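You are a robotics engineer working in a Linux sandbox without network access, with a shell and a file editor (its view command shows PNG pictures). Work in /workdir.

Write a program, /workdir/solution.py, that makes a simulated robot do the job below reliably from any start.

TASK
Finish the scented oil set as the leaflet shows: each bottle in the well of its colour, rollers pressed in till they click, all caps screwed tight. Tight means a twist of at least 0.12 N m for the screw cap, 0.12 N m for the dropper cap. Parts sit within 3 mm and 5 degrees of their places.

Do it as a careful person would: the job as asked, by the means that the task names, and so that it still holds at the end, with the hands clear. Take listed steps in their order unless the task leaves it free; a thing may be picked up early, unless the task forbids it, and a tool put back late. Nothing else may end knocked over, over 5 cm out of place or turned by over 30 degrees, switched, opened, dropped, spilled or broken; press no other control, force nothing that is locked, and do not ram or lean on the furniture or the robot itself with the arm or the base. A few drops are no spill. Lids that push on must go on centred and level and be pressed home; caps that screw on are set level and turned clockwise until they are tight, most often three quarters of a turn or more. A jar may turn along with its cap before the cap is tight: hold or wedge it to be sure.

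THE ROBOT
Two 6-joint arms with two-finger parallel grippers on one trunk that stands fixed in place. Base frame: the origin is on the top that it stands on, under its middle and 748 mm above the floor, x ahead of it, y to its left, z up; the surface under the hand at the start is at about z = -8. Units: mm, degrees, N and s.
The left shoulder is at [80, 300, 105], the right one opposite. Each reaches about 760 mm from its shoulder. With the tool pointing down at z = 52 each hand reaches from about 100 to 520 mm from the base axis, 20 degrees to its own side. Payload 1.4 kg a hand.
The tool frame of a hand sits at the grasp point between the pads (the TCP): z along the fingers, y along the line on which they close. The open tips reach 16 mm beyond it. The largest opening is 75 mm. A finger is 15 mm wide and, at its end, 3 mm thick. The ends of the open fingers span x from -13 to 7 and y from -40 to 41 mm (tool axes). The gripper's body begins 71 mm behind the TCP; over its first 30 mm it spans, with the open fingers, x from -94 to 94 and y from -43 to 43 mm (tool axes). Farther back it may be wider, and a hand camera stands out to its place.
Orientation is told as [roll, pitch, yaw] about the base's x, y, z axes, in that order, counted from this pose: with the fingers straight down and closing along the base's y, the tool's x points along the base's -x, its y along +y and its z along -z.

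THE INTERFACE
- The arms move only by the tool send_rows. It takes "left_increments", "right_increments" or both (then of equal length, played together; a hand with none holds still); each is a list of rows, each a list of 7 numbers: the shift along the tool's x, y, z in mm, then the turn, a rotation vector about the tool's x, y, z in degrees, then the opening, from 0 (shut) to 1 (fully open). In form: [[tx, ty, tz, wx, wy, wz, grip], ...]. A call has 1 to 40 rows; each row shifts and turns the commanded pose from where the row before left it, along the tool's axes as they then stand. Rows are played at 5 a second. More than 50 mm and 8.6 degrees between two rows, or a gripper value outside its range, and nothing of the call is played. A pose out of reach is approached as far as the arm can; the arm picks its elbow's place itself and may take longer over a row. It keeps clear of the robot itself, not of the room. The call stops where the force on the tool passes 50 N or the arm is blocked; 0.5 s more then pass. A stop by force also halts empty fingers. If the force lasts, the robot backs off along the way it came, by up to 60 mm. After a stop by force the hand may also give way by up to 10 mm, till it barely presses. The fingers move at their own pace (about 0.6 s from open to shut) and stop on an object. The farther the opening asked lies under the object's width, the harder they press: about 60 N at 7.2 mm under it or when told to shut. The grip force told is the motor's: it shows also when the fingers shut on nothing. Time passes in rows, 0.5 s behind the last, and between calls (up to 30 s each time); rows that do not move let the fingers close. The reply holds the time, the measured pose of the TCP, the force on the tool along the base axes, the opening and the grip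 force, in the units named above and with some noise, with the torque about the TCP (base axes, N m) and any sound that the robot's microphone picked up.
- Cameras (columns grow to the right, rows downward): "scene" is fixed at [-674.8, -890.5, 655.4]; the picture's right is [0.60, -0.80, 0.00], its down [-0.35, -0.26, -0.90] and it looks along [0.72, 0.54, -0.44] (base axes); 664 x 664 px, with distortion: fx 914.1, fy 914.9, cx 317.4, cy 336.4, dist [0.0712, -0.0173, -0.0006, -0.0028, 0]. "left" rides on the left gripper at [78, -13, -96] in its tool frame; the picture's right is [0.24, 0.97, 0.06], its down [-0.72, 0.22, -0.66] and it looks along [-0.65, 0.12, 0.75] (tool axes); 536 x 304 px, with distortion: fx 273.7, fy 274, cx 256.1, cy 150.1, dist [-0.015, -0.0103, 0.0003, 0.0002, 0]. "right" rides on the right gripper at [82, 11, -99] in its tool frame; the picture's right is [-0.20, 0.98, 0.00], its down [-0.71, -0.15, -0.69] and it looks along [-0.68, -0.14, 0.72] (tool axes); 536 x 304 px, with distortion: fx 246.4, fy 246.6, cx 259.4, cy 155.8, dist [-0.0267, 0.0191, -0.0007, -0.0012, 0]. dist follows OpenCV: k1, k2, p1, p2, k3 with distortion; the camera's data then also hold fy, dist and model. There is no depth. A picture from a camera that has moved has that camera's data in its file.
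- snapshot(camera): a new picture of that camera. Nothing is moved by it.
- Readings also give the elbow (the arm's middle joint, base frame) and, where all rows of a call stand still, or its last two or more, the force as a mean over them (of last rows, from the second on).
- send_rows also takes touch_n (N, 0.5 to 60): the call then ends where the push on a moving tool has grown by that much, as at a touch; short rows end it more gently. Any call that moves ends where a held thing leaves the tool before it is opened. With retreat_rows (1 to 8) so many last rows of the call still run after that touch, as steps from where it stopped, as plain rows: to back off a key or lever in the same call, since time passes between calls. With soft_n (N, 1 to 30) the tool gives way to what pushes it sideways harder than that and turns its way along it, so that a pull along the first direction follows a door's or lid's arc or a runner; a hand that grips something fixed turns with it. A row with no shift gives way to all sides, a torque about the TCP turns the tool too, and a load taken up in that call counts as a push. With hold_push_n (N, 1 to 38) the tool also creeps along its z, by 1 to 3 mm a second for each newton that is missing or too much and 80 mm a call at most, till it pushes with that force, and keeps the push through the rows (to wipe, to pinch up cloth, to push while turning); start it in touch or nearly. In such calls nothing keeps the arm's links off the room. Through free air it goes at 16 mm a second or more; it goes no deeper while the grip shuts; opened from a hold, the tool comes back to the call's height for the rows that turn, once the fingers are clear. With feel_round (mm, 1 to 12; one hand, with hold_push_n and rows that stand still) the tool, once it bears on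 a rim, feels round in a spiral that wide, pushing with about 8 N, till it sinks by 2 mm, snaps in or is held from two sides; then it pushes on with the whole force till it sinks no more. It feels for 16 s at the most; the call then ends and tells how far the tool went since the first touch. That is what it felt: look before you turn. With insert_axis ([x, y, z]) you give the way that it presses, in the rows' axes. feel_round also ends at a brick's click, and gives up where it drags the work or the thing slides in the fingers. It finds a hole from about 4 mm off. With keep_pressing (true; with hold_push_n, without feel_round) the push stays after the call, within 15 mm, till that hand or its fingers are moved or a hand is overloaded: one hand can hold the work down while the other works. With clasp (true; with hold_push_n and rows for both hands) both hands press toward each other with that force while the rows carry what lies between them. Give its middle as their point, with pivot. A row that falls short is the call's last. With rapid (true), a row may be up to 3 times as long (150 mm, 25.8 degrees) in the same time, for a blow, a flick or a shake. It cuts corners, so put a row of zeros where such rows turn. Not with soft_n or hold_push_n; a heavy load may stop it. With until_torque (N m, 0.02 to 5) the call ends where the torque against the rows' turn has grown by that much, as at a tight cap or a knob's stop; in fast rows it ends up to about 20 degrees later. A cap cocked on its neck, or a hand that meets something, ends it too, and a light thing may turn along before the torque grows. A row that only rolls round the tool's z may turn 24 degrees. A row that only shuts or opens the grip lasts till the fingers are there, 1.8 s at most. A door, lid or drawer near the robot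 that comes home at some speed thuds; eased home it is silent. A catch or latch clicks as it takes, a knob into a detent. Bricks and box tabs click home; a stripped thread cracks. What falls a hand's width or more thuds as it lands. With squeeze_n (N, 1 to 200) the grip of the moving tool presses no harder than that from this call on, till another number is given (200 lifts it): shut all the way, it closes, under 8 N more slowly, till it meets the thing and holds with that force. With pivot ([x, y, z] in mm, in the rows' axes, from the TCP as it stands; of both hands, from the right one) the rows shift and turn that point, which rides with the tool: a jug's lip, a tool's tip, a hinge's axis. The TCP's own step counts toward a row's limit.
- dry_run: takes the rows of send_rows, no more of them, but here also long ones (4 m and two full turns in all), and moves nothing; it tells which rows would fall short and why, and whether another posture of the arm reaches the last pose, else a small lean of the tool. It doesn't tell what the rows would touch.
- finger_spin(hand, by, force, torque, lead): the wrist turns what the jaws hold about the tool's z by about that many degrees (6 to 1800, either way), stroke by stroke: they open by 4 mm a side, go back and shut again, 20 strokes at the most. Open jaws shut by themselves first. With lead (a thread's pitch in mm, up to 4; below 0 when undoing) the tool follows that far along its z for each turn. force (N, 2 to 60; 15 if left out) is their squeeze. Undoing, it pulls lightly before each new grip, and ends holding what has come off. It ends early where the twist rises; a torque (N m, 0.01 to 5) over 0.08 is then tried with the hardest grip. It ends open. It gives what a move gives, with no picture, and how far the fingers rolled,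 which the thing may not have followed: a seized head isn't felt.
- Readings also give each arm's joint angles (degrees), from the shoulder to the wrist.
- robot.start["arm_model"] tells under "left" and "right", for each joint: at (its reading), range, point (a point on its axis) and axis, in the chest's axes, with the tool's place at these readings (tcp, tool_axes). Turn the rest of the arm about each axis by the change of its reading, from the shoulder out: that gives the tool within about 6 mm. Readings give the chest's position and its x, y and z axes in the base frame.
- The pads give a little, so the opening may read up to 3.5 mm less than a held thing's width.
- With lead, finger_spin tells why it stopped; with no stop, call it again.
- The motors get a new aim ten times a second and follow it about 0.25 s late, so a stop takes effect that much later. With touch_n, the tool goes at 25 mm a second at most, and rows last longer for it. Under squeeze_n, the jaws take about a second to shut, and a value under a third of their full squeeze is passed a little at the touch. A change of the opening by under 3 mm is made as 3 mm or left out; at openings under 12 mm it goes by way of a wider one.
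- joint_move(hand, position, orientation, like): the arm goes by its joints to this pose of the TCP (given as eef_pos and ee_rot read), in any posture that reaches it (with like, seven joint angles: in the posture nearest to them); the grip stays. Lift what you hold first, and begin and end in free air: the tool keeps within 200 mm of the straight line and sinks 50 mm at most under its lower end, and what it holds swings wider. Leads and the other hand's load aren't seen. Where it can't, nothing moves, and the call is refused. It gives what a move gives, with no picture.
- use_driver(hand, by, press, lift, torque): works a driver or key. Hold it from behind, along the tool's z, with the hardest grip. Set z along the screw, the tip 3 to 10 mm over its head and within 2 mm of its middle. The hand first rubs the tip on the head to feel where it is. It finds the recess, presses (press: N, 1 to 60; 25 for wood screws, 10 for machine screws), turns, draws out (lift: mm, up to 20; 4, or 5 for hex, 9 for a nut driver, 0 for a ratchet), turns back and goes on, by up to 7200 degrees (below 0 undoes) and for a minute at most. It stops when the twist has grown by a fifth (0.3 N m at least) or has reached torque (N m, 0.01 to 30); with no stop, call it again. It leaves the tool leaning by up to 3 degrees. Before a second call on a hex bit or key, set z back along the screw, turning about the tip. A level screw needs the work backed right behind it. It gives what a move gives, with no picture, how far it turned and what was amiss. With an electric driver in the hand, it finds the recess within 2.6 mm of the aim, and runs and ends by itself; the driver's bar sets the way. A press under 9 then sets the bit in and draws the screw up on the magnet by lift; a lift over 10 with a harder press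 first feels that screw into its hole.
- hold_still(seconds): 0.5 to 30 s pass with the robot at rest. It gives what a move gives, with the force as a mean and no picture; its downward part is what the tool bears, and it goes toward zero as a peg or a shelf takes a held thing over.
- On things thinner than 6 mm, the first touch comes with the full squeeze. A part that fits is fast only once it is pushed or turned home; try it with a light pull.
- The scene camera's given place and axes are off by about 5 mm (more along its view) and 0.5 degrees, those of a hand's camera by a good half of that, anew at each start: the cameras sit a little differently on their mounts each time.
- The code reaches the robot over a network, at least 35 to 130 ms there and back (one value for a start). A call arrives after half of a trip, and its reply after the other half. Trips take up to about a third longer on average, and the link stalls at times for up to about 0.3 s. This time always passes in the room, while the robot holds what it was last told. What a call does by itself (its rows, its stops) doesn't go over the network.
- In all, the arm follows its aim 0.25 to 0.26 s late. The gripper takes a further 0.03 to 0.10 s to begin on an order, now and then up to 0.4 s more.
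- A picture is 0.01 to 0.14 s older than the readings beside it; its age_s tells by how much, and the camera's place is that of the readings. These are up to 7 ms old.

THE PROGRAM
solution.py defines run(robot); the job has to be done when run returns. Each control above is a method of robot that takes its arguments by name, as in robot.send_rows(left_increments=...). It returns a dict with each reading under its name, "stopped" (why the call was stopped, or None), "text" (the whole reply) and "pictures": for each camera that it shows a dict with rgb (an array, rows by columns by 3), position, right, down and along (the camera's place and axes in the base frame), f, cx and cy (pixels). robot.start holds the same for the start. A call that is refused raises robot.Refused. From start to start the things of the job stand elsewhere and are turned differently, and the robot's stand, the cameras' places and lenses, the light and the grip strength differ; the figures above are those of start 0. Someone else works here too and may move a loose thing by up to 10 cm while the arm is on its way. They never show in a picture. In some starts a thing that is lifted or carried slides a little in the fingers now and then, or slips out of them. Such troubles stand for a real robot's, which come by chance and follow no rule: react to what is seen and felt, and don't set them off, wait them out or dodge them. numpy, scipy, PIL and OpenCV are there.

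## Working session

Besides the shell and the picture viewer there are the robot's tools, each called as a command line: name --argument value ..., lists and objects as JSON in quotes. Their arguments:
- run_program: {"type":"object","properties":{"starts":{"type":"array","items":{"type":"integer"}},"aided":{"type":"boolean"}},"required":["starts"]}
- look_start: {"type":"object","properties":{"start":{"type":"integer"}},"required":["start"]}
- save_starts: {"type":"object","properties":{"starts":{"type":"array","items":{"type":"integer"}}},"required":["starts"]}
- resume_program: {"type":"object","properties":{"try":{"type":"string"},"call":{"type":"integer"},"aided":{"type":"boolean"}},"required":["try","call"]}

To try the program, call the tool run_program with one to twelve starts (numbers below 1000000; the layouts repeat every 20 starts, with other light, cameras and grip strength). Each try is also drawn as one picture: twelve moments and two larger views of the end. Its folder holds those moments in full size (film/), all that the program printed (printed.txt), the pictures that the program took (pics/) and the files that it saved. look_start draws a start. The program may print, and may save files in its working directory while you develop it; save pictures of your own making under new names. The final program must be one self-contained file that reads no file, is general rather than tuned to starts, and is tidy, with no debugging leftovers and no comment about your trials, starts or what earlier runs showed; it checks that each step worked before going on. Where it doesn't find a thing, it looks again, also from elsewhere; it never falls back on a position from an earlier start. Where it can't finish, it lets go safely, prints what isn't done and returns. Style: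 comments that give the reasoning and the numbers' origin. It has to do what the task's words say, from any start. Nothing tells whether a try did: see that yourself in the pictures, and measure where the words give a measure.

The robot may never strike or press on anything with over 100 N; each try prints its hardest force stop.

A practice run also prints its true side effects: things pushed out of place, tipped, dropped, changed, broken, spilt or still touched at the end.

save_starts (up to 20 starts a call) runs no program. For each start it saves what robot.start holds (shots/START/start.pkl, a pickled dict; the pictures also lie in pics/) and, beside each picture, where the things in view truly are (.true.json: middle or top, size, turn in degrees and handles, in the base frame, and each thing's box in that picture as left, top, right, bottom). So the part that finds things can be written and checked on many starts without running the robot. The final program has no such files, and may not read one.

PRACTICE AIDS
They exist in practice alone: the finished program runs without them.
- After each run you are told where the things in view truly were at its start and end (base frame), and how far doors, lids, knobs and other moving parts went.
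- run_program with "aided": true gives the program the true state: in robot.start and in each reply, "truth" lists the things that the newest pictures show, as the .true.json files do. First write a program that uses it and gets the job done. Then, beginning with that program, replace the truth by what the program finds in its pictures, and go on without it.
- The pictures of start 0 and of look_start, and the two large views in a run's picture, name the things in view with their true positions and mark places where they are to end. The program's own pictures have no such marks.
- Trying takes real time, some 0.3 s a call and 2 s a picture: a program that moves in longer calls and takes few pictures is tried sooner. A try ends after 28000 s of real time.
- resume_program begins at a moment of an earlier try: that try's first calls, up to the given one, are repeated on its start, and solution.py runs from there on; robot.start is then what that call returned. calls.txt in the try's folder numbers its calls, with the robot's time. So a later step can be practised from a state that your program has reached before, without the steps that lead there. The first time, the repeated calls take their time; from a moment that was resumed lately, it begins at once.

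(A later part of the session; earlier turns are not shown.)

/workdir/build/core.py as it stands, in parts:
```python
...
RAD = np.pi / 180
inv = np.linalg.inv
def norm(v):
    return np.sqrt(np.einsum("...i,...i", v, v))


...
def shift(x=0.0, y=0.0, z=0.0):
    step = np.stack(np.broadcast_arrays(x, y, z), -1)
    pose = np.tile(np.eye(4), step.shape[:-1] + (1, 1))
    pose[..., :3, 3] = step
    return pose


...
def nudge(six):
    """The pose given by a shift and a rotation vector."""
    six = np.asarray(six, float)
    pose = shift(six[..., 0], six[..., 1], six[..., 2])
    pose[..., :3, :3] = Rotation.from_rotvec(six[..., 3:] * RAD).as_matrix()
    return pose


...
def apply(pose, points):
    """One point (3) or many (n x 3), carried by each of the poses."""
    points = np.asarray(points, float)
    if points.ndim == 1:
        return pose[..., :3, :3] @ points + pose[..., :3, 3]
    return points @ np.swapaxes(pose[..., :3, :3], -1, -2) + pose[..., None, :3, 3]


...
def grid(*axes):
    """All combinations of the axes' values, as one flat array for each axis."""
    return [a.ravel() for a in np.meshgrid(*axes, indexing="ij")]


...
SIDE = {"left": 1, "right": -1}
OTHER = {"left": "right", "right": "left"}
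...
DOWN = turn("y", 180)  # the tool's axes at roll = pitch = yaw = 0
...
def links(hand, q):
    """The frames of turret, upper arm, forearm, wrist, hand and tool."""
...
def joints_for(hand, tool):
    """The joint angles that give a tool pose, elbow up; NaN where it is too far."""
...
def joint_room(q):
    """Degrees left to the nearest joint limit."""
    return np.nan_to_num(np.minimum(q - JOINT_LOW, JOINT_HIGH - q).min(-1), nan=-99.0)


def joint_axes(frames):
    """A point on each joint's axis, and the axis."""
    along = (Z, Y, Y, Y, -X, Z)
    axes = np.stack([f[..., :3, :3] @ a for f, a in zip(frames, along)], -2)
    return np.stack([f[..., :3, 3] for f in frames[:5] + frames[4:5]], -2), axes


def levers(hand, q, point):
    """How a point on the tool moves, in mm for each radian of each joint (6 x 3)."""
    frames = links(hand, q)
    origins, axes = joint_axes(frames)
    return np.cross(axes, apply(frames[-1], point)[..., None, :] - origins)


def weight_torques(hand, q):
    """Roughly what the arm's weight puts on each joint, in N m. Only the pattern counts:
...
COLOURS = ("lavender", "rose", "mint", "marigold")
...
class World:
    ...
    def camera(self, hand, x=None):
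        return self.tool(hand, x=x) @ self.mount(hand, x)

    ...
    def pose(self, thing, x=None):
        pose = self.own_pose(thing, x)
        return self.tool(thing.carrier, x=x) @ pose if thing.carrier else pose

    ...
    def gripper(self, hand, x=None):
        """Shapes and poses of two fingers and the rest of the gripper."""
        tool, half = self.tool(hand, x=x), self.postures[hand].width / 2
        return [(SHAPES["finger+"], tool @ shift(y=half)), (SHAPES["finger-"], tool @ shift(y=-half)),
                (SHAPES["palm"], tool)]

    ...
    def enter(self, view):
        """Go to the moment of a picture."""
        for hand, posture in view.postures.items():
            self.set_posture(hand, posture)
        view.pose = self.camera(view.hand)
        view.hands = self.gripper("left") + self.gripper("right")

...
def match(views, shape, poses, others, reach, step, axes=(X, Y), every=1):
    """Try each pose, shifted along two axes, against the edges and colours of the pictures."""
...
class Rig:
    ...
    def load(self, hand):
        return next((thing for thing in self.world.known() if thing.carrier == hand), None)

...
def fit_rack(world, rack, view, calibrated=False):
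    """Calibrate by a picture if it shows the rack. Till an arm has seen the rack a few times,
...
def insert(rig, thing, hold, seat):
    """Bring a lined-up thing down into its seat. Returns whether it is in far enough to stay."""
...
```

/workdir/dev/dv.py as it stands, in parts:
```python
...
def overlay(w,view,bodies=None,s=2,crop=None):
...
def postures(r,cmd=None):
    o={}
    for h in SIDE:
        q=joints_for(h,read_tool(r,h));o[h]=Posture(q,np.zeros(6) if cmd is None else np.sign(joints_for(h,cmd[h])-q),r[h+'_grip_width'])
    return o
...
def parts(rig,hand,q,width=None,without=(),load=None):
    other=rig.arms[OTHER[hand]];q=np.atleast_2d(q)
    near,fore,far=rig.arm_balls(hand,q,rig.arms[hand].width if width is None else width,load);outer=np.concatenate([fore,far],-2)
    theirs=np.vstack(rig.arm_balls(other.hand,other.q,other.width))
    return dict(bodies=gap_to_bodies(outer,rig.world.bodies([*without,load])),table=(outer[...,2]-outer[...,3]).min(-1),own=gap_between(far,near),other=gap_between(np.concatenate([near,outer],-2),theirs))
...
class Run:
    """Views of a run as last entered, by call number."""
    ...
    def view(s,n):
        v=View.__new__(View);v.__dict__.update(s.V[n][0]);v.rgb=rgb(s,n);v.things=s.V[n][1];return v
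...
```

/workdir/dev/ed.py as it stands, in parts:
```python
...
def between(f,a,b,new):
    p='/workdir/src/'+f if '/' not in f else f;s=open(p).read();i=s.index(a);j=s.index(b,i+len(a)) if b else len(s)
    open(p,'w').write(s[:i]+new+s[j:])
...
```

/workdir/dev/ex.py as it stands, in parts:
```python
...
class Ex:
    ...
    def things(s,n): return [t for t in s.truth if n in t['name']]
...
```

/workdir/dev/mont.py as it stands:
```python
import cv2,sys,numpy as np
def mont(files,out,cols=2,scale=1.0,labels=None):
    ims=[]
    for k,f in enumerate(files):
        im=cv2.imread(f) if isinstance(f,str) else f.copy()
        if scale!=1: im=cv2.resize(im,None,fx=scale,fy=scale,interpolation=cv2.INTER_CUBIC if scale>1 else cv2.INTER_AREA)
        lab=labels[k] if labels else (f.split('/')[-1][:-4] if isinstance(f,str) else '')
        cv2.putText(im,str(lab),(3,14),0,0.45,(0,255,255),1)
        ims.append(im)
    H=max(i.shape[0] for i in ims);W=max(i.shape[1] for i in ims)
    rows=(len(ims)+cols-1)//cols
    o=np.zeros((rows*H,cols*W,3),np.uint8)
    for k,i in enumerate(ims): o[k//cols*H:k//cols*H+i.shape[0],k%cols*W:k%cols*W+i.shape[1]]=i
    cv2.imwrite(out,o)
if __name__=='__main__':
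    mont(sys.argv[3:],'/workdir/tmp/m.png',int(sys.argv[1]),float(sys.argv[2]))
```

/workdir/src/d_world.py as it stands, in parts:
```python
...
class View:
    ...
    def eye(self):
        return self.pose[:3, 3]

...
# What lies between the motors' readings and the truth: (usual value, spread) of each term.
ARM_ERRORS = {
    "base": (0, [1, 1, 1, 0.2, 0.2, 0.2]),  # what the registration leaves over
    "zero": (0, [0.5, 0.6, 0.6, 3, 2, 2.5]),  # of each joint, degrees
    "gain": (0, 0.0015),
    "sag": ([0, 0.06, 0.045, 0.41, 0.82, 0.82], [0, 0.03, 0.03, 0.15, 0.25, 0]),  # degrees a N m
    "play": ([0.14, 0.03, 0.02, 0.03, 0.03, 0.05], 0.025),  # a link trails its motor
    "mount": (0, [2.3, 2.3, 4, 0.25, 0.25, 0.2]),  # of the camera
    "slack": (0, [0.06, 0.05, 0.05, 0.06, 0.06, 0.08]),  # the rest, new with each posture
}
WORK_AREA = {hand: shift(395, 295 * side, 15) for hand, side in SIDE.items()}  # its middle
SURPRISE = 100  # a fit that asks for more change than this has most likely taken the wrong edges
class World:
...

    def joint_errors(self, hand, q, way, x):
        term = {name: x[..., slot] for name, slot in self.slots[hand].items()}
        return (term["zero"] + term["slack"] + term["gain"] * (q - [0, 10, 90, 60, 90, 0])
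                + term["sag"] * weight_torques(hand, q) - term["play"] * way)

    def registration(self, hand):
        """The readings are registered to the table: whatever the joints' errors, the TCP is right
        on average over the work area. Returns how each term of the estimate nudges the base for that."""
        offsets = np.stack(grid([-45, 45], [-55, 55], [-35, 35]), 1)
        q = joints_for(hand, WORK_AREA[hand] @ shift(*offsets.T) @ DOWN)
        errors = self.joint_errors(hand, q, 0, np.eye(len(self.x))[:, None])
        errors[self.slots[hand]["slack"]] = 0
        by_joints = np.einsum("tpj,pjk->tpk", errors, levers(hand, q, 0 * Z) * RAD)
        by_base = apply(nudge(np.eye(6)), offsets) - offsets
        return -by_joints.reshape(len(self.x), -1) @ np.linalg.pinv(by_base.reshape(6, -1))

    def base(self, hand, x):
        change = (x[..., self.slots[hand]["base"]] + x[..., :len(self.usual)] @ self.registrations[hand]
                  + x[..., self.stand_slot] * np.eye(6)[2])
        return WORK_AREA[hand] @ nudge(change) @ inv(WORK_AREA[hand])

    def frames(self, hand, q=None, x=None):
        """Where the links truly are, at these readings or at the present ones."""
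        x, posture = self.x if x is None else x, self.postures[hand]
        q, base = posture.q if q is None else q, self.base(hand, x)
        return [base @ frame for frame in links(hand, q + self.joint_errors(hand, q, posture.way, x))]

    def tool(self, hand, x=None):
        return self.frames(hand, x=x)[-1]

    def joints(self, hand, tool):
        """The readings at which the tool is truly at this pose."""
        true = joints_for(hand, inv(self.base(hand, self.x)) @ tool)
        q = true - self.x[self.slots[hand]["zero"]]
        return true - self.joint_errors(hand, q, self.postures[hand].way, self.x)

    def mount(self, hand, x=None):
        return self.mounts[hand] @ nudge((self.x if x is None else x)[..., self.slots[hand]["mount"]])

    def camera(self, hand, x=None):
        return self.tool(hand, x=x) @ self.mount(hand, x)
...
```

```bash
cd /workdir && cat src/i_skill.py
```

```text
# ----------------------------------------------------------------------------------------
# Taking things and putting them down.
# ----------------------------------------------------------------------------------------
CARRY_SQUEEZE = 25  # N
# How well the pose of a thing is known between the pads, and on a bottle.
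IN_HAND, ON_BOTTLE = [1.2, 0.25, 1.2, 0.7, 1.5, 0.7], [0.6, 0.6, 2, 0, 0, 0]
# Where a thing goes: a pose in its host's axes, and the height over it at which the two meet.
Seat = collections.namedtuple("Seat", "host offset entry")


class Lost(Setback):
    """A thing isn't where it was: it has been moved, or it has slipped from the fingers."""

    def __init__(self, thing):
        super().__init__(f"the {thing.kind} isn't where it was")
        self.thing = thing


def seat_pose(world, seat):
    return world.pose(seat.host) @ seat.offset


def table_seat(world, rack, pose):
    return Seat(rack, inv(world.pose(rack)) @ pose, 0)


def still_there(world, view, thing):
    """Check on a loose thing, which may have rolled or been nudged a little."""
    world.put(thing, world.pose(thing), thing.spread)
    score = track(world, view, thing)
    if score and score > SEEN and swap_ends(world, [view], thing):
        raise Setback("the cap lies the other way round")
    if score is None or score > SEEN:
        return True
    poses = variants(thing.kind, world.sized(world.pose(thing)), np.arange(-20, 21, 5))
    found = best_pose([view], thing.kind, poses, world.bodies([thing]), 10, 1.0)
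    log("  again", found.score, (found.pose - poses[4])[:3, 3])  # DEV
    if found.score > FOUND:
        world.put(thing, rigid(found.pose), thing.spread)
    return found.score > SEEN


def approach(rig, thing, hold, loose=False):
    """Bring the open fingers down round a thing, with a look at it at every stage."""
    world, hand = rig.world, hold.hand

    def tool(height):
        return shift(z=height) @ world.pose(thing) @ hold.spin @ inv(hold.grip.held)

    top = apply(world.sized(world.pose(thing)), thing.shape.bounds.corners)[:, 2].max()
    clear = top - apply(tool(0), TIP_MIDDLE)[2] + 9
    rig.park(OTHER[hand])
    rig.go(hand, rig.nearest_posture(hand, tool(clear + 25)))
    rig.arms[hand].grip(hold.grip.opening)
    rig.arms[hand].at_work = True
    for height in (clear, 0):
        view = observe(rig, hand)
        if not loose:
            track(world, view, thing)
        elif not still_there(world, view, thing):
            raise Lost(thing)
        if not height:
            rig.settle(hand, tool(clear), (1.5, 1.5, 3, 2, 2, 2), TIP_MIDDLE)
        rig.slide(hand, tool(height + 1.5), 5)
    track(world, observe(rig, hand), thing)
    rig.settle(hand, tool(0), (0.9, 0.9, 0.8, 2, 2, 2), TIP_MIDDLE)
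    if norm(rig.miss(hand, tool(0), TIP_MIDDLE)[:3]) > 3.5:  # a finger has landed on something
        raise Lost(thing)


def check_held(rig, thing, hold):
    least = hold.grip.width - 5 if hold.grip.firm else 3  # the pads give a little
    if not least < rig.arms[hold.hand].width < hold.grip.width + 2:
        raise Lost(thing)


def close_on(rig, thing, hold, squeeze):
    rig.arms[hold.hand].grip(0, squeeze_n=squeeze)
    check_held(rig, thing, hold)


def pick_up(rig, thing, hold):
    world, hand = rig.world, hold.hand
    approach(rig, thing, hold, loose=True)
    close_on(rig, thing, hold, CARRY_SQUEEZE)
    log("gripped", rig.arms[hand].width, hold.grip.width)  # DEV
    # The pads centre and square the thing. In their own plane it stays as it was.
    pads = shift(*TIP_MIDDLE)
    off = as_six(inv(world.tool(hand) @ pads) @ world.pose(thing) @ hold.spin @ inv(hold.grip.held) @ pads)
    held = pads @ nudge(off * [1, 0, 1, 0, 1, 0]) @ inv(pads) @ hold.grip.held
    world.put(thing, held, IN_HAND, hand)
    rig.lift(hand, RISE + 20)


def feel_down(rig, hand, tool):
    """Lower the empty hand toward a pose till it bears. Returns how high over the pose it stays."""
    target = height = -rig.miss(hand, tool, TIP_MIDDLE)[2]
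    rig.settle(hand, shift(z=height) @ tool, (1.5, 1.5, 3, 3, 3, 3), TIP_MIDDLE, 3)
    while 0.5 < height < target + 4.5 and target > -3:
        target -= 1.2
        rig.steer(hand, shift(z=target) @ tool, (0.35, 0.35, 0.6, 1.5, 1.5, 1.5), TIP_MIDDLE,
                  contact=rig.arms[hand].lead_for(3 * Z, TIP_MIDDLE))
        height = -rig.miss(hand, tool, TIP_MIDDLE)[2]
    log("  feel", height, rig.miss(hand, tool, TIP_MIDDLE)[:3] @ tool[:3, :2], rig.arms[hand].width, rig.arms[hand].force)  # DEV
    return height


def dig_out(rig, thing, well, half):
    """Take a thing out of a well, where it lies too near the walls for the fingers to go round it.
    They go in as far as they can and pinch what they reach. That draws the thing to the middle,
    so that they get deeper the next time."""
    world, deepest = rig.world, well.entry - 6

    def opening(depth):
        return 2 * (half - TIP_THICKNESS - 0.18 * depth)  # the fingers thicken by 0.18 mm a mm

    choices = []
    for hand, mouth in itertools.product(SIDE, well.offset @ shift(z=well.entry) @ QUARTERS):
        x, y, _ = apply(inv(world.pose(well.host) @ mouth), world.middle(thing))
        tips = np.clip(x, TIP_HALF + 1.5 - half, half - TIP_HALF - deepest)  # room for their slanted edges
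        grip = Grip(shift(*TIP_MIDDLE) @ DOWN @ shift(-tips, 0, -3), opening(0), opening(5), 0, False)
        q = world.joints(hand, shift(z=[5, RISE]) @ world.pose(well.host) @ mouth @ inv(grip.held))
        room = np.min(joint_room(q) + [0, 8])  # higher up, the tool may lean
        if room > 2 and rig.clearance(hand, q, grip.opening, [thing]).min() > 4:
            choices.append(Hold(min(room, 16) / 8 - abs(x - tips) - abs(y) / 4 + rig.whim(), hand, grip, mouth))
            log("  dig choice", hand, x, y, tips, choices[-1].merit)  # DEV
    if not choices:
        raise NoWay(f"no grip on the {thing.kind} in the well")
    hold = max(choices, key=lambda hold: hold.merit)
    approach(rig, well.host, hold)
    hand, arm = hold.hand, rig.arms[hold.hand]
    bottom = shift(z=-3 - deepest) @ world.pose(well.host) @ hold.spin @ inv(hold.grip.held)
    for _ in range(7):
        depth = deepest - feel_down(rig, hand, bottom)
        arm.grip(0, squeeze_n=10)
        log("dig", depth, arm.width, rig.look(hand) and "")  # DEV
        if depth > 7 and arm.width > (5 if depth > deepest - 2 else 1.8 * world.scale * ROLLER_RADIUS):
            break
        arm.grip(opening(min(max(depth, 0) + 5, deepest)))
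    close_on(rig, thing, hold, CARRY_SQUEEZE)
    held = inv(world.tool(hand)) @ world.pose(thing)
    world.put(thing, shift(y=-apply(held, MIDDLE[thing.kind] * Z)[1]) @ held, IN_HAND, hand)
    rig.lift(hand, RISE + 20)
    return Carry(0, hold, None, thing, None, None)


def watch(rig, hand, point, slants, sides=()):
    """Bring the other camera to where it sees a point at this hand, best along the line on which
    the jaws close: it then shows just what the hand's own camera can't tell. `sides` are the
    places from which it has looked before."""
    world, other = rig.world, OTHER[hand]
    q, eyes = rig.viewpoints(other, point, [180, 200, 230, 280, 340, 420, 520], slants)
    bodies = world.bodies([thing for thing in world.known()
                           if thing.carrier or norm((world.middle(thing) - point)[:2]) < 12])
    spots = point + circle(7, 0, 6)
    shown = np.mean([~hidden(spot, eyes, bodies + world.gripper(hand), 0) for spot in spots], 0)
    sight = np.abs(unit(eyes - point) @ world.tool(hand)[:3, 1])
    unlike = np.min([angle_between(eyes - point, side - point) for side in sides] + [30 + 0 * shown], 0)
    merits = 8 * shown + 5 * sight + unlike / 12 - norm(eyes - point) / 40 - norm(q - rig.arms[other].q) / 200
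    return rig.go_to_best(other, q, merits)


def find_in_hand(world, views, thing, swing, reach, sure):
    """Search for a held thing, which may have slid and swung between the pads. Where it fits
    much better elsewhere, start afresh on it there. Returns how well it fits."""
    tool, others = world.tool(thing.carrier), world.bodies([thing])
    pads, pose = tool @ shift(z=10), world.sized(world.pose(thing))
    stayed, slid = (match(views, thing.shape, pads @ turn("y", np.arange(-swing, swing + 1, 3)) @ inv(pads) @ pose,
                          others, reach, 0.75, tool[:3, [0, 2]].T) for swing, reach in ((3, 1.5), (swing, reach)))
    log("  inhand", stayed.score, slid.score, as_six(inv(pads) @ rigid(slid.pose) @ inv(rigid(pose)) @ pads)[[0, 2, 4]])  # DEV
    if slid.score > max(1.2 * stayed.score, sure):
        world.put(thing, inv(tool) @ rigid(slid.pose), IN_HAND, thing.carrier)
    return slid.score


def inspect(rig, thing):
    """Show a held part to the other camera, over bare table, to see how it sits between the pads."""
    world, hand, views, places = rig.world, thing.carrier, [], []
    x, y, lean, roll = grid(np.arange(180, 381, 40), SIDE[hand] * np.arange(-140, 101, 40), [45, 55], [90, -90])
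    tools = shift(x, y, 125)
    tools = tools @ turn("z", heading(tools[:, :3, 3] - shoulder(hand))) @ turn("y", -lean) @ turn("z", roll) @ DOWN
    behind = tools[:, :3, 3] - np.array([80, 125])[:, None, None] * tools[:, :3, 1] / tools[:, 2:3, 1]
    q = world.joints(hand, tools)
    merits = (room_at(behind, world.bodies([thing]), 70).min(0) / 25 + lean / 15 - np.hypot(x - 240, y) / 80
              - norm(q - rig.arms[hand].q) / 150)
    rig.park(OTHER[hand])
    if not rig.go_to_best(hand, q, np.where(joint_room(q) > 3, merits, -np.inf)):
        return
    point = apply(world.tool(hand), (TIP_Z + 10) * Z)
    while len(views) < 3 and watch(rig, hand, point, [10, 25, 40, 55], [view.eye for view in views]):
        views.append(rig.look(OTHER[hand]))
        world.fit_fingers(views[-1], hand)
        places.append(inv(world.tool(hand)) @ views[-1].pose)
    for view, place in zip(views, places):  # as each stood to the fingers
        view.pose, view.hands = world.tool(hand) @ place, world.gripper(hand)
    world.put(thing, world.own_pose(thing), IN_HAND, hand)
    find_in_hand(world, views + [own := rig.look(hand)], thing, 42, 12, SEEN)
    swap_ends(world, views + [own], thing)
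    for view in [own] + views[::-1]:
        if view is own or world.fit_fingers(view, hand):
            track(world, view, thing)
    rig.catch_up()
    rig.park(OTHER[hand])


def line_up(rig, thing, hold, seat, cameras):
    """Hold a thing just over its seat, as the cameras see the two."""
    world, hand = rig.world, hold.hand
    for round_ in range(3):
        views, scores = [observe(rig, camera) for camera in cameras], []
        for view in views:
            world.enter(view)
            if seat.host.kind != "rack":
                scores.append(track(world, view, seat.host))
            if view.hand != hand:
                world.fit_fingers(view, hand)
        if max((score for score in scores if score is not None), default=1) < SEEN / 2:
            raise Lost(seat.host)
        # From afar, a roller is too faint to tell from what is behind it.
        views = [view for view in views if thing.kind != "roller" or norm(view.eye - world.middle(thing)) < 300]
        if not round_:
            find_in_hand(world, views, thing, *((9, 6) if thing.kind == "roller" else (24, 12)), FOUND)
        for view in views:
            world.enter(view)
            track(world, view, thing)
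        tool = shift(z=seat.entry + 4) @ seat_pose(world, seat) @ hold.spin @ inv(world.own_pose(thing))
        if rig.clearance(hand, rig.nearest_posture(hand, tool)[None], without=[thing], table=-4) < 0:
            raise Setback(f"the {thing.kind} has slid in the fingers")
        if rig.settle(hand, tool, (1.5, 1.5, 2, 1.5, 1.5, 1.2), foot_of(world, thing)):
            break
        cameras = cameras[:1]


def foot_of(world, thing):
    """A held thing's lower end, in the tool's axes."""
    return apply(world.own_pose(thing), world.scale * thing.shape.bounds.corners[:, 2].min() * Z)


def height_over(world, thing, seat):
    return world.pose(thing)[2, 3] - seat_pose(world, seat)[2, 3]


def lower(rig, thing, hold, seat):
    """Lower a held thing till it bears. Just over the opening it goes on only when it is centred.
    Returns its height over the seat."""
    world, hand, foot = rig.world, hold.hand, foot_of(rig.world, thing)
    seated = seat_pose(world, seat) @ hold.spin @ inv(world.own_pose(thing))
    target, leeway = height_over(world, thing, seat), 0.4
    if target < seat.entry - 1:
        seated = shift(*-rig.miss(hand, seated, foot)[:2]) @ seated
    while target > -9 and (height := height_over(world, thing, seat)) < target + 4:
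        off_centre = norm(rig.miss(hand, seated, foot)[:2])
        if height < seat.entry - 2.5:
            target -= 3
        elif height < seat.entry - 0.5 or off_centre < leeway + max(height - seat.entry - 2, 0):
            target -= 1.2
        else:
            leeway += 0.06
        rig.steer(hand, shift(z=target) @ seated, (0.35, 0.35, 0.6, 0.8, 0.8, 0.8), foot,
                  contact=rig.arms[hand].lead_for(3 * Z, foot) * (height < seat.entry + 2))
        log("  lower", target, height_over(world, thing, seat), rig.miss(hand, seated, foot)[[0, 1, 3, 4, 5]], rig.arms[hand].sounds)  # DEV
    return height_over(world, thing, seat)


def tap_round(rig, thing, hold, seat):
    """A thing bears on the rim: tap it down at places ever farther out, each time with a little
    sideways rub, till it sinks. The fits leave less play than the cameras can resolve."""
    world, arm, foot = rig.world, rig.arms[hold.hand], foot_of(rig.world, thing)
    seated = seat_pose(world, seat) @ hold.spin @ inv(world.own_pose(thing))
    rim = min(height_over(world, thing, seat), seat.entry + 2)
    for count in range(22):
        around = turn("z", 137.5 * count)  # the golden angle spreads them evenly
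        here, there = -rig.miss(arm.hand, seated, foot)[:3] * [1, 1, 0], apply(around, 0.45 * count ** 0.5 * X)
        rub = apply(around, 0.7 * Y)
        way = np.array([here + 2 * Z, there - rub + 2 * Z, there - rub + Z, there - rub,
                        there - Z, there + rub - 2 * Z, there - 4 * Z])
        arm.follow(list(rig.nearest_posture(arm.hand, shift(*(way + rim * Z).T) @ seated)), contact=None, **SOFT)
        log("  tap", there[:2], height_over(world, thing, seat), -rig.miss(arm.hand, seated, foot)[:2])  # DEV
        if height_over(world, thing, seat) < rim - 1.7:
            return True
    return False


def rock(rig, thing, hold, seat):
    """A thing that has entered may jam. Rock it round its foot, with a light push."""
    world, arm, foot = rig.world, rig.arms[hold.hand], foot_of(rig.world, thing)
    seated = seat_pose(world, seat) @ hold.spin @ inv(world.own_pose(thing))
    around = turn("z", 90 * np.arange(9))
    tilts = around @ turn("x", [1, 1.5, 2, 2.5, 3, 3.5, 3.5, 3.5, 0]) @ inv(around)
    tools = shift(*apply(world.tool(arm.hand), foot)) @ tilts @ shift(*-apply(seated, foot)) @ seated
    arm.follow(list(rig.nearest_posture(arm.hand, tools)), push=arm.lead_for(-4 * Z, foot), contact=None, **SOFT)
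    log("  rock", height_over(world, thing, seat))  # DEV


def insert(rig, thing, hold, seat):
    """Bring a lined-up thing down into its seat. Returns whether it is in far enough to stay."""
    height = lower(rig, thing, hold, seat)
    rim = max(height, seat.entry)
    if height > seat.entry - max(2.5, seat.entry / 4):
        if not tap_round(rig, thing, hold, seat):
            return False
        height = lower(rig, thing, hold, seat)
    for _ in range(3):
        if height > 2:
            rock(rig, thing, hold, seat)
            height = lower(rig, thing, hold, seat)
    return height < min(5.5, rim - 2.2) and (thing.kind in COLOURS or height > -5)  # else it went past the neck


def put_down(rig, thing, hold, seat):
    """Line a held thing up over its seat and lower it till it bears."""
    world, hand = rig.world, hold.hand
    above = shift(z=seat.entry) @ seat_pose(world, seat) @ hold.spin @ inv(world.own_pose(thing))
    rig.park(OTHER[hand])
    rig.go(hand, rig.nearest_posture(hand, shift(z=28) @ above))
    rig.slide(hand, shift(z=13) @ above, 5)
    point = apply(world.tool(hand), foot_of(world, thing)) - 5 * Z
    watched = seat.entry and watch(rig, hand, point, [40, 52, 64, 74])
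    check_held(rig, thing, hold)
    line_up(rig, thing, hold, seat, [OTHER[hand], hand] if watched else [hand])
    if not seat.entry:
        lower(rig, thing, hold, seat)
    elif not insert(rig, thing, hold, seat):
        raise Setback(f"the {thing.kind} doesn't go in")
    log("down", thing.kind, height_over(world, thing, seat))  # DEV


def relax(rig, hand):
    """Stop pressing, or the hand would spring away as it opens."""
    arm = rig.arms[hand]
    arm.send([arm.q + arm.droop], **SOFT)


def let_go(rig, hand):
    """Open as wide as there is room for, since a thing can cling to a pad, and go up."""
    world, arm, thing = rig.world, rig.arms[hand], rig.load(hand)
    relax(rig, hand)
    if thing:
        world.put(thing, world.pose(thing), ON_TABLE)
    widths = np.minimum(arm.width + np.arange(9, 46, 6), 75)
    gaps = np.array([rig.clearance(hand, arm.q[None], width)[0] for width in widths])
    arm.grip(widths[np.minimum.accumulate(gaps) >= min(gaps[0] - 0.5, 3)][-1])
    rig.lift(hand, RISE)
    arm.at_work = False
```

```bash
cd /workdir && cat dev/ed.py && python3 - <<'EOF'
import sys;sys.path.insert(0,'dev')
from ed import *
f='src/d_world.py'
between(f,'ARM_ERRORS = {','WORK_AREA = ','''ARM_ERRORS = {
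    "zero": (0, [0.3, 0.5, 0.5, 3.5, 2, 3]),  # of each joint, degrees
    "sag": ([0, 0.05, 0.037, 0.42, 0.68, 0.7], [0, 0.02, 0.02, 0.12, 0.17, 0]),  # degrees a N m
    "play": ([0.135, 0.025, 0.015, 0.03, 0.035, 0.045], 0.022),  # a link trails its motor
    "slack": (0, [0.05, 0.04, 0.04, 0.05, 0.05, 0.07]),  # the rest, new with each posture
    "registration": (0, [1.2, 1.2, 1.2, 0.3, 0.4, 0.3]),  # what that has got wrong
    "mount": (0, [2.3, 2.3, 4, 0.25, 0.25, 0.2]),  # of the camera
}
''')
s=open(f).read()
i=s.index('    def joint_errors(');j=s.index('    def mount(')
s=s[:i]+'''    def joint_errors(self, hand, q, way, x):
        term = {name: x[..., slot] for name, slot in self.slots[hand].items()}
        return term["zero"] + term["slack"] + term["sag"] * weight_torques(hand, q) - term["play"] * way

    def registration(self, hand):
        """The readings are registered to the table: whatever the joints' errors, the TCP is right
        on average over the work area. Returns how each term of the estimate nudges the tool for that."""
        offsets = np.stack(grid([-45, 45], [-55, 55], [-35, 35]), 1)
        q = joints_for(hand, WORK_AREA[hand] @ shift(*offsets.T) @ DOWN)
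        errors = self.joint_errors(hand, q, 0, np.eye(len(self.x))[:, None])
        by_joints = np.einsum("tpj,pjk->tpk", errors, levers(hand, q, 0 * Z) * RAD)
        by_nudge = apply(nudge(np.eye(6)), offsets) - offsets
        nudges = -by_joints.reshape(len(self.x), -1) @ np.linalg.pinv(by_nudge.reshape(6, -1))
        nudges[self.slots[hand]["slack"]], nudges[self.slots[hand]["registration"]] = 0, np.eye(6)
        return nudges

    def true_joints(self, hand, q, x):
        """The joints make that nudge in one linear, slightly damped step, of 8 degrees at most.
        Near the shoulder this is far from a rigid move."""
        change, frames = x[..., :len(self.usual)] @ self.registrations[hand], links(hand, q)
        (origins, axes), tcp = joint_axes(frames), frames[-1][..., :3, 3]
        moved = apply(WORK_AREA[hand] @ nudge(change) @ inv(WORK_AREA[hand]), tcp) - tcp
        wanted = np.concatenate(np.broadcast_arrays(moved / 1000 / RAD, change[..., 3:]), -1)
        effects = np.nan_to_num(np.concatenate([np.cross(axes, tcp[..., None, :] - origins) / 1000, axes], -1))
        normal = effects @ np.swapaxes(effects, -1, -2) + 0.007 ** 2 * np.eye(6)
        step = np.linalg.solve(normal, effects @ wanted[..., None])[..., 0]
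        step /= np.maximum(np.abs(step).max(-1, keepdims=True) / 8, 1)
        return q + step + self.joint_errors(hand, q, self.postures[hand].way, x)

    def frames(self, hand, q=None, x=None):
        """Where the links truly are, at these readings or at the present ones."""
        q, x = self.postures[hand].q if q is None else q, self.x if x is None else x
        stand = shift(z=x[..., self.stand_slot[0]])
        return [stand @ frame for frame in links(hand, self.true_joints(hand, q, x))]

    def tool(self, hand, x=None):
        return self.frames(hand, x=x)[-1]

    def joints(self, hand, tool):
        """The readings at which the tool is truly at this pose; NaN where there are none."""
        true = joints_for(hand, shift(z=-self.x[self.stand_slot[0]]) @ tool)
        q = true - self.x[self.slots[hand]["zero"]]
        unsettled = np.array(joint_room(q) > -25)
        for _ in range(12):
            left = true[unsettled] - self.true_joints(hand, q[unsettled], self.x)
            q[unsettled] += left
            unsettled[unsettled] = norm(left) > 0.01
            if not unsettled.any():
                break
        q[unsettled] = np.nan
        return q

'''+s[j:]
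open(f,'w').write(s)
EOF
sed -n 118,132p src/d_world.py; ./build.sh; (timeout 550 python3 tmp/qcal.py /workdir/build 037_start52 037_start46 037_start58 > tmp/o1.txt 2>&1 &  timeout 550 python3 tmp/qcal.py /workdir/build 036_start32 036_start22 037_start40 > tmp/o2.txt 2>&1; wait); tail -n 12 tmp/o1.txt tmp/o2.txt
```

```text
def sub(f,a,b,n=1):
    p='/workdir/src/'+f if '/' not in f else f;s=open(p).read()
    assert s.count(a)>=1,('missing',a)
    assert n==0 or s.count(a)==n,('count',s.count(a),a)
    open(p,'w').write(s.replace(a,b))
def between(f,a,b,new):
    p='/workdir/src/'+f if '/' not in f else f;s=open(p).read();i=s.index(a);j=s.index(b,i+len(a)) if b else len(s)
    open(p,'w').write(s[:i]+new+s[j:])
def setdims(d):
    import re
    p='/workdir/src/c_shapes.py';s=open(p).read()
    for k,v in d.items(): s,n=re.subn(r'(?<![\w"])%s=-?[\d.]+(?=[,)])'%k,'%s=%g'%(k,round(float(v),2)),s,count=1);assert n==1,k
    open(p,'w').write(s)
        best = (crest * np.sqrt(here) * np.exp(-(steps[1:-1] / reach) ** 2)).argmax(1)
        before, here, after, crest = (a[np.arange(len(uv)), best] for a in (before, here, after, crest))
        fine = 0.25 * (after - before) / np.maximum(2 * here - before - after, 1e-6)
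        return steps[best + 1] + crest * fine, crest * ramp(here, 0.012, 0.04)


def edge_strength(slope_x, slope_y, cos, sin):
    """The change of colour across a direction, less that along it."""
    cos, sin = np.float32(cos), np.float32(sin)
    across, along = slope_x * cos + slope_y * sin, slope_y * cos - slope_x * sin
    return np.sqrt(np.maximum((across * across - 2 * along * along) @ np.ones(3, np.float32), 0))


class Thing:
    """Something on the table or, with a carrier, in that hand. Its pose is the anchor,
==> tmp/o1.txt <==
52 [2.5 1.6 1.1 2.2 1.1] rms 1.8 [-0.4 -1. ]
46 [3.  4.3 1.8 0.7 1.1 1.8 1.1] rms 2.3 [-0.3  0.3]
58 [2.  0.7 3.5 0.5 1.1 1.8] rms 1.9 [-0.6  0.2]

==> tmp/o2.txt <==
32 [ 4.7  4.7  2.8  2.1  3.   0.5  2.1  5.6  1.8 13.1] rms 5.3 [-0.3 -0.9]
22 [1.5 0.  1.1 2.2 1.  4.6] rms 2.3 [ 0.1 -0.2]
40 [4.  1.6 2.1 0.7 2.9 2.5] rms 2.5 [ 0.2 -0.2]
```

```bash
cd /workdir && cat > tmp/qcal2.py <<'EOF'
import sys;sys.path[:0]=['/workdir/build','/workdir/dev']
import core
from dv import *
def one(d):
    R=Run(d);w=pickle.load(open(f'tmp/cal_build_{d}.pkl','rb'));rack=w.things[0];last=-9
    for h in SIDE: print(h,{k:w.x[s].round(2).tolist() for k,s in w.slots[h].items() if k in('zero','registration','sag')})
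    print('stand',w.x[w.stand_slot],w.scale)
    for n in sorted(R.V):
        held=[t for t in R.V[n][1] if t[2] and t[2]!=R.V[n][0]['hand'] and t[1][2,2]>.85 and t[0] not in COLOURS]
        if not held or n<last+20: continue
        last=n;v=R.view(n);h=held[0][2];x,c=w.x.copy(),w.cov.copy();ok=fit_rack(w,rack,v,True);w.enter(v);parts=w.gripper(h);v.hands=w.gripper(OTHER[h])
        fs=[(match([v],parts[k][0],parts[k][1][None],[parts[1-k],parts[2]],11,.5,v.pose[:3,:2].T),k) for k in(0,1)]
        sp=np.sqrt(np.abs(np.diag(w.cov)))+1e-9;tr=w.x+np.vstack([0*sp,np.diag(sp*.01)]);p=(inv(w.camera(v.hand,tr))@w.tool(h,tr))[:,:2,3];S=(p[1:]-p[0])/sp[:,None]/.01
        print(n,h,ok,'dist %.0f'%norm(v.eye-parts[0][1][:3,3]),'sd',np.sqrt(np.diag(S.T@w.cov@S)).round(1),*['| %.2f %3d %s'%(f.score,f.count,((f.pose-parts[k][1])[:3,3]@v.pose[:3,:2]).round(1)) for f,k in fs],w.postures[v.hand].q.round(0));w.x,w.cov=x,c
for d in sys.argv[1:]: one(d)
EOF
python3 tmp/qcal2.py 036_start32 037_start46 036_start22 2>&1 | cut -c1-220; cat src/g_survey.py | sed -n 1,120p
```

```text
left {'zero': [0.4, -0.48, -0.7, -4.88, 1.54, 2.13], 'sag': [0.0, 0.07, 0.02, 0.4, 0.69, 0.7], 'registration': [0.26, -0.77, -0.86, 0.2, 0.25, -0.01]}
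right {'zero': [-0.56, 0.26, 0.21, 4.93, 1.48, 0.38], 'sag': [0.0, 0.05, 0.04, 0.38, 0.72, 0.7], 'registration': [-0.21, -0.1, 0.39, 0.36, -0.02, 0.11]}
stand [5.15] 1.0632852969952444
657 left None dist 223 sd [0.6 0.5] | 0.51  92 [-1.5 -4.5] | 0.54  47 [ 5. -5.] [60. 53. 50. 16. 54. 40.]
720 left None dist 226 sd [0.6 0.5] | 0.48  78 [-1.5 -4.5] | 0.55  47 [ 6.5 -6.5] [61. 52. 51. 16. 54. 41.]
815 left None dist 241 sd [0.7 0.5] | 0.00   0 [-11. -11.] | 0.76 108 [-2. -2.] [64. 26. 95. -9. 74. 54.]
971 left None dist 236 sd [0.5 0.5] | 0.00   0 [-11. -11.] | 0.63 108 [-2.  -0.5] [64. 26. 96. -9. 74. 54.]
1022 left None dist 234 sd [0.5 0.5] | 0.00   0 [-11. -11.] | 0.63 108 [-3.  0.] [64. 26. 95. -8. 74. 54.]
1147 left None dist 330 sd [0.7 0.8] | 0.47  70 [0.5 0. ] | 0.67  47 [ 4.5 10.5] [  41.   40.   48.   66.   41. -112.]
1180 left None dist 261 sd [0.4 0.6] | 0.44  20 [ 1.5 -1.5] | 0.00   0 [-11. -11.] [42. 48. 56. 50. 23. 26.]
1472 left None dist 267 sd [0.4 0.4] | 0.53  77 [-5.5 -1. ] | 0.47  47 [ 3. -1.] [66. 43. 49. 35. 70. 14.]
1732 left None dist 287 sd [0.5 0.5] | 0.00   0 [-11. -11.] | 0.72 101 [-1.5 -1. ] [72. 21. 84. 19. 89. 31.]
1945 left None dist 277 sd [0.6 0.6] | 0.74  36 [10.  -8.5] | 0.42  62 [10.  -3.5] [ 37.  36.  70.  56.  28. -13.]
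left {'zero': [0.01, 0.23, 0.19, -5.18, 1.91, -1.5], 'sag': [0.0, 0.05, 0.04, 0.39, 0.53, 0.7], 'registration': [0.04, -0.29, 0.14, 0.23, -0.07, -0.01]}
right {'zero': [-0.0, 0.08, -0.51, -0.52, 1.08, -1.86], 'sag': [0.0, 0.05, 0.04, 0.45, 0.74, 0.7], 'registration': [0.07, 0.46, -0.06, -0.07, 0.13, 0.0]}
stand [7.47] 1.0165386719304568
568 right None dist 216 sd [0.5 0.5] | 0.57  94 [3.  0.5] | 0.00   0 [-11. -11.] [-28.  17. 128.  -8. 153. -46.]
647 right None dist 235 sd [0.5 0.6] | 0.48  44 [-2. -3.] | 0.44  83 [2.5 3.5] [-30.  12.  94.  63. 134.  85.]
767 left None dist 208 sd [0.7 0.8] | 0.47  61 [-0.5  0.5] | 0.60  92 [-1.5  1. ] [ -7.  -9. 119.  73.  41. -70.]
856 right None dist 214 sd [0.6 0.7] | 0.53  85 [ 0.5 -0.5] | 0.00   0 [-11. -11.] [-43. -17. 128.  26. 105. -10.]
1025 left None dist 194 sd [0.7 0.5] | 0.55  56 [ 8.5 -6. ] | 0.67 110 [1.  0.5] [-33. -16. 148.  55.  23.  23.]
1280 left None dist 238 sd [0.6 0.6] | 0.44  69 [0.  8.5] | 0.65 108 [-1.   1.5] [  4. -15. 119.  70.  44. -96.]
1483 right None dist 213 sd [0.4 0.4] | 0.56  52 [ 0.5 -1. ] | 0.00   0 [-11. -11.] [-75.  16.  96.  27.  65. -45.]
left {'zero': [0.09, 1.07, -0.06, 4.29, 1.63, 1.25], 'sag': [0.0, 0.05, 0.04, 0.49, 0.67, 0.7], 'registration': [-0.67, -0.75, 0.23, -0.07, 0.12, 0.17]}
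right {'zero': [-0.01, 0.15, -0.14, -1.55, -0.88, -1.43], 'sag': [0.0, 0.04, 0.03, 0.35, 0.77, 0.7], 'registration': [0.1, -0.23, -0.12, 0.05, 0.09, 0.09]}
stand [8.99] 0.9927632078466135
415 right None dist 193 sd [0.5 0.7] | 0.64  91 [ 1.5 -0. ] | 0.51  51 [-1. -3.] [ 11. -15. 126.  49. 138.  45.]
494 left None dist 206 sd [0.9 0.9] | 0.48  36 [1.  2.5] | 0.66  74 [0. 0.] [54. 48. 49. 37. 71.  6.]
610 left None dist 232 sd [0.5 0.4] | 0.00   0 [-11. -11.] | 0.71  73 [-1.  -0.5] [ 67.  22.  89.  23. 110.  42.]
683 right None dist 184 sd [0.7 0.6] | 0.63  99 [2. 1.] | 0.00   0 [-11. -11.] [ 33.  -8. 127.  55. 149.  31.]
1043 left None dist 238 sd [0.8 0.9] | 0.61  48 [ 2.  -5.5] | 0.63  84 [-1. -0.] [53. 40. 60. 34. 70.  5.]
1202 right None dist 182 sd [0.6 0.6] | 0.63  74 [4.5 1. ] | 0.20   2 [-3.  -3.5] [  3. -33. 148.  18. 137. -18.]
# ----------------------------------------------------------------------------------------
# The first look round.
# ----------------------------------------------------------------------------------------
HEADROOM = 75  # mm: while a tall thing's place is unknown, the hands keep above its height
ON_TABLE = [2, 2, 0.2, 0, 0, 5]  # how well the pose of a thing is known when it has been found


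def sweep(rig, hand, offset=0.0):
    """Pictures straight down from 390 mm, higher than anything on the table. The wrist is
    cocked first to one side and then to the other, which covers all that the arm reaches."""
    postures = [(swing + offset, -20, 108, 76, 45, 100) for swing in range(-85, 46, 26)]
    postures += [(swing + offset, -20, 108, 76, 135, -100) for swing in range(45, -116, -20)]
    views = []
    rig.park(OTHER[hand])
    for q in postures:
        rig.go(hand, mirrored(hand, q))
        views.append(rig.look(hand))
    return views


def fit_rack(world, rack, view, calibrated=False):
    """Calibrate by a picture if it shows the rack. Till an arm has seen the rack a few times,
    it may be off by more than half the wells' pitch, so the search widens step by step."""
    world.enter(view)
    doubt, pose, others = world.doubt(view, rack), world.sized(world.pose(rack)), world.bodies([rack])
    found = match([view], rack.shape, pose[None], others, 9, 1.5, every=3)
    if found.score < 0.58 and doubt > 2.5 and not calibrated:
        poses = variants("rack", pose, np.arange(-5, 6), (0.97, 1, 1.03))
        found = match([view], rack.shape, poses, others, 27, 1.5, every=3)
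        if found.score < 0.52 and doubt > 10:
            found = find_rack(view) or found
    if (found.score > (PLAIN if calibrated else 0.5) and found.count > 40
            and norm(found.pose[:3, 3] - pose[:3, 3]) < 15 + 5 * doubt):
        world.fit(view, rack, found.pose, SURPRISE if calibrated else np.inf)


def circle_rack(rig, hand, rack, earlier):
    """Pictures of the rack from eight postures as unlike each other as can be, which tells the
    joints' errors apart. The hand stays above the bottles and short of the leaflet."""
    pose = rig.world.pose(rack)
    rig.park(OTHER[hand])
    q = rig.viewpoints(hand, apply(pose, RACK_TOP * Z), [260, 300], [0, 20, 40])[0]
    far = rig.arm_balls(hand, q, 0)[2]
    q = q[(apply(inv(pose), far[..., :3])[..., 0] + far[..., 3]).max(1) < 150]
    views = [view for view in earlier if view.hand == hand]
    for _ in range(8 if len(q) else 0):
        unlike = norm((q[:, None] - [view.postures[hand].q for view in views]) * [2, 2, 2, 1, 1, 0.7])
        if rig.go_to_best(hand, q, unlike.min(1), HEADROOM + 12):
            views.append(rig.look(hand))
            fit_rack(rig.world, rack, views[-1])
    return [view for view in views if view not in earlier]


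def calibrate(rig):
    """Find the rack and learn the arms' errors from it. Returns it and the pictures."""
    world, fingers, views, sightings = rig.world, [], [], []
    for hand, arm in rig.arms.items():
        arm.jump(mirrored(hand, [0, -5, 100, 80, 90, 0]))
    for hand, arm in rig.arms.items():
        for opening in (75, 50, 25, 12):
            arm.grip(opening)
            fingers.append(rig.look(hand))
            world.fit_fingers(fingers[-1])
        arm.grip(0)
    for offset in (0, 11):
        views += sweep(rig, "left", offset) + sweep(rig, "right", offset)
        sightings = [(found, view) for view in views if (found := find_rack(view)) and found.score > 0.45]
        if sightings:
            break
    else:
        raise Setback("the rack wasn't found")
    found, view = max(sightings, key=lambda sighting: sighting[0].score)
    rack, vague = world.add("rack"), [30, 30, 0, 0, 0, 5]
    world.put(rack, rigid(found.pose), vague)
    world.enter(view)
    world.fit(view, rack, found.pose)
    for view in sorted(views, key=lambda view: norm(view.eye - found.pose[:3, 3])):
        fit_rack(world, rack, view)
    rig.catch_up()
    views = circle_rack(rig, "right", rack, views) + circle_rack(rig, "left", rack, views) + views
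    with world.reconsidering():
        world.put(rack, world.pose(rack), vague)
        for view in fingers:
            world.fit_fingers(view)
        for view in views:
            fit_rack(world, rack, view)
    world.pin(rack)
    for view in views:
        world.enter(view)
    rig.catch_up()
    return rack, views


def find_holder(world, views):
    """The parts' holder is only in the way. It is long and its holes repeat, so the search starts
    again from where it has led."""
    found = []
    for guess in guesses(world, "holder", views, 4):
        for _ in range(2):
            shown_in = best_views(views, guess.pose[:3, 3] + 22 * Z, world.bodies(), 7)
            poses = variants("holder", guess.pose, np.arange(-6, 7, 2))
            guess = best_pose(shown_in, "holder", poses, world.bodies(), 70, 2)
        found.append(guess)
    log("holder", *[guess.score for guess in found])  # DEV
    if found and (best := max(found, key=lambda guess: guess.score)).score > FOUND:
        world.put(world.add("holder"), rigid(best.pose), [2, 2, 0, 0, 0, 1.5])


def read_labels(world, rack, views):
    """The middle of each colour's well, in the rack's axes. The wide well is marigold's."""
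    pose, fits = world.sized(world.pose(rack)), collections.Counter()
    places = [y for y, _ in WELLS]
    for y in places[:3]:
        spots = apply(pose, np.stack(grid(LABEL_X + np.array([-6, 6]), y + np.arange(-20, 21, 5), [RACK_TOP]), 1))
        for view in best_views(views, spots.mean(0), [], 6):
            for colour in COLOURS[:3]:
                fits[colour, y] += pixels_at(view.colour(colour), view.project(spots)[0]).mean()
    order = max(itertools.permutations(COLOURS[:3]),
                key=lambda order: sum(fits[pair] for pair in zip(order, places)))
    log("labels", [int(v) for v in fits.values()])  # DEV
```

```bash
cd /workdir && cat dev/dv.py | head -70
```

```text
import os
os.environ.setdefault('OPENBLAS_NUM_THREADS','1')
import sys;sys.path[:0]=['/workdir/build','/workdir/dev']
import core,pickle,json,time,glob
from core import *
from mont import mont
np.set_printoptions(precision=2,suppress=True,linewidth=200)
class DimWorld(World):
    """World whose state also holds model dimensions."""
    def setup(s,keys,mean,cov):
        s.keys=keys;s.ds=s.reserve(np.array(mean),np.ones(len(keys)));s.cov[np.ix_(s.ds,s.ds)]=cov
        s.alt=alt(tuple(keys));s.d0=np.array([core.D[k] for k in keys],float)
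    def edge_rows(s,view,shape,pose,others,change,reach,found_at):
        J,off,clear=super().edge_rows(view,shape,pose,others,change,reach,found_at)
        kind=[k for k,v in SHAPES.items() if v is shape]
        if len(off) and kind:
            shown,moves,_,_=s.last;eye=apply(inv(pose),view.pose[:3,3]);e0=shape.edges(eye)[0];R=(inv(view.pose)@pose)[:3,:3]
            for i,sh in zip(s.ds,s.alt):
                e1=sh[kind[0]].edges(eye)[0]
                if e1.shape==e0.shape: J[:,i]=np.sum(((e1-e0)[shown,:3]/1e-4)@R.T*moves,1)
            off=off-J[:,s.ds]@(s.x[s.ds]-s.d0)
        return J,off,clear
_alt={}
def alt(keys):
    k=(keys,tuple(core.D.values()))
    if k not in _alt: _alt[k]=[all_shapes({**core.D,n:core.D[n]+1e-4}) for n in keys]
    return _alt[k]
def setD(d):
    core.D.update(d);SHAPES.update(all_shapes(core.D))
def overlay(w,view,bodies=None,s=2,crop=None):
    im=cv2.resize(view.rgb[:,:,::-1],None,fx=s,fy=s,interpolation=cv2.INTER_CUBIC)
    allb=w.bodies()+view.hands
    for b in (bodies or allb):
        e,sh=visible_edges(view,b[0],b[1],[o for o in allb if not(o[0] is b[0] and np.allclose(o[1],b[1]))])
        for u in view.project(apply(b[1],e[sh,:3]))[0]:
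            cv2.circle(im,tuple(np.round((u+0.5)*s-0.5).astype(int).tolist()),0,(0,0,255) if s<3 else (0,255,0),1)
    if crop is not None:
        u=(view.project(np.array(crop[0],float))[0]+0.5)*s;im=cv2.getRectSubPix(im,(crop[1],crop[1]),(round(u[0])+.5,round(u[1])+.5))
    return im
def postures(r,cmd=None):
    o={}
    for h in SIDE:
        q=joints_for(h,read_tool(r,h));o[h]=Posture(q,np.zeros(6) if cmd is None else np.sign(joints_for(h,cmd[h])-q),r[h+'_grip_width'])
    return o
from rec import *
import traceback
def replay(d,fn,stop=10**9):
    """Runs fn(robot) on a record; returns its result (or None) and the locals of all frames at the exception."""
    r=Replay(d,stop)
    try: return fn(r),{},r
    except BaseException as e:
        tb=e.__traceback__;L={}
        while tb: L[tb.tb_frame.f_code.co_name]=tb.tb_frame.f_locals;tb=tb.tb_next
        if not isinstance(e,(End,Setback)): traceback.print_exc(-3)
        print('replay ended at',r.n,repr(e));return None,L,r
def parts(rig,hand,q,width=None,without=(),load=None):
    other=rig.arms[OTHER[hand]];q=np.atleast_2d(q)
    near,fore,far=rig.arm_balls(hand,q,rig.arms[hand].width if width is None else width,load);outer=np.concatenate([fore,far],-2)
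    theirs=np.vstack(rig.arm_balls(other.hand,other.q,other.width))
    return dict(bodies=gap_to_bodies(outer,rig.world.bodies([*without,load])),table=(outer[...,2]-outer[...,3]).min(-1),own=gap_between(far,near),other=gap_between(np.concatenate([near,outer],-2),theirs))
KIND={'lavender oil bottle':'lavender','rose oil bottle':'rose','mint oil bottle':'mint','marigold oil bottle':'marigold','screw cap':'cap','roller insert':'roller','dropper cap':'dropper'}
def all_truth(R):
    T={}
    for tr in [R[0].get('truth') or []]+[r[2].get('truth') or [] for r in R[1:] if r[0]=='snapshot']:
        for t in tr: T[(t['name'],*t['centre'])]=dict(t,kind=KIND.get(t['name'],t['name']))
    return list(T.values())
def load(s): return pickle.load(open(f'/workdir/cache/{s}.pkl','rb'))
def mosaic(w,views,h=0):
    acc=0
    for v in views:
```

```bash
cd /workdir && cat > tmp/qcal3.py <<'EOF'
import sys;sys.path[:0]=['/workdir/build','/workdir/dev']
from dv import *
ims=[]
for a in sys.argv[1:]:
    d,ns=a.split(':');R=Run(d);w=pickle.load(open(f'tmp/cal_build_{d}.pkl','rb'));rack=w.things[0]
    for n in map(int,ns.split(',')):
        v=R.view(n);h=OTHER[v.hand];x,c=w.x.copy(),w.cov.copy();fit_rack(w,rack,v,True);w.enter(v)
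        ims.append(overlay(w,v,s=3,crop=(w.tool(h)[:3,3],400)));w.x,w.cov=x,c
cv2.imwrite('tmp/a.png',np.vstack([np.hstack(ims[i:i+3]) for i in range(0,len(ims),3)]))
EOF
python3 tmp/qcal3.py 036_start32:657,1472,1945 036_start22:1202 037_start46:568,647
```

```text
(no output)
```

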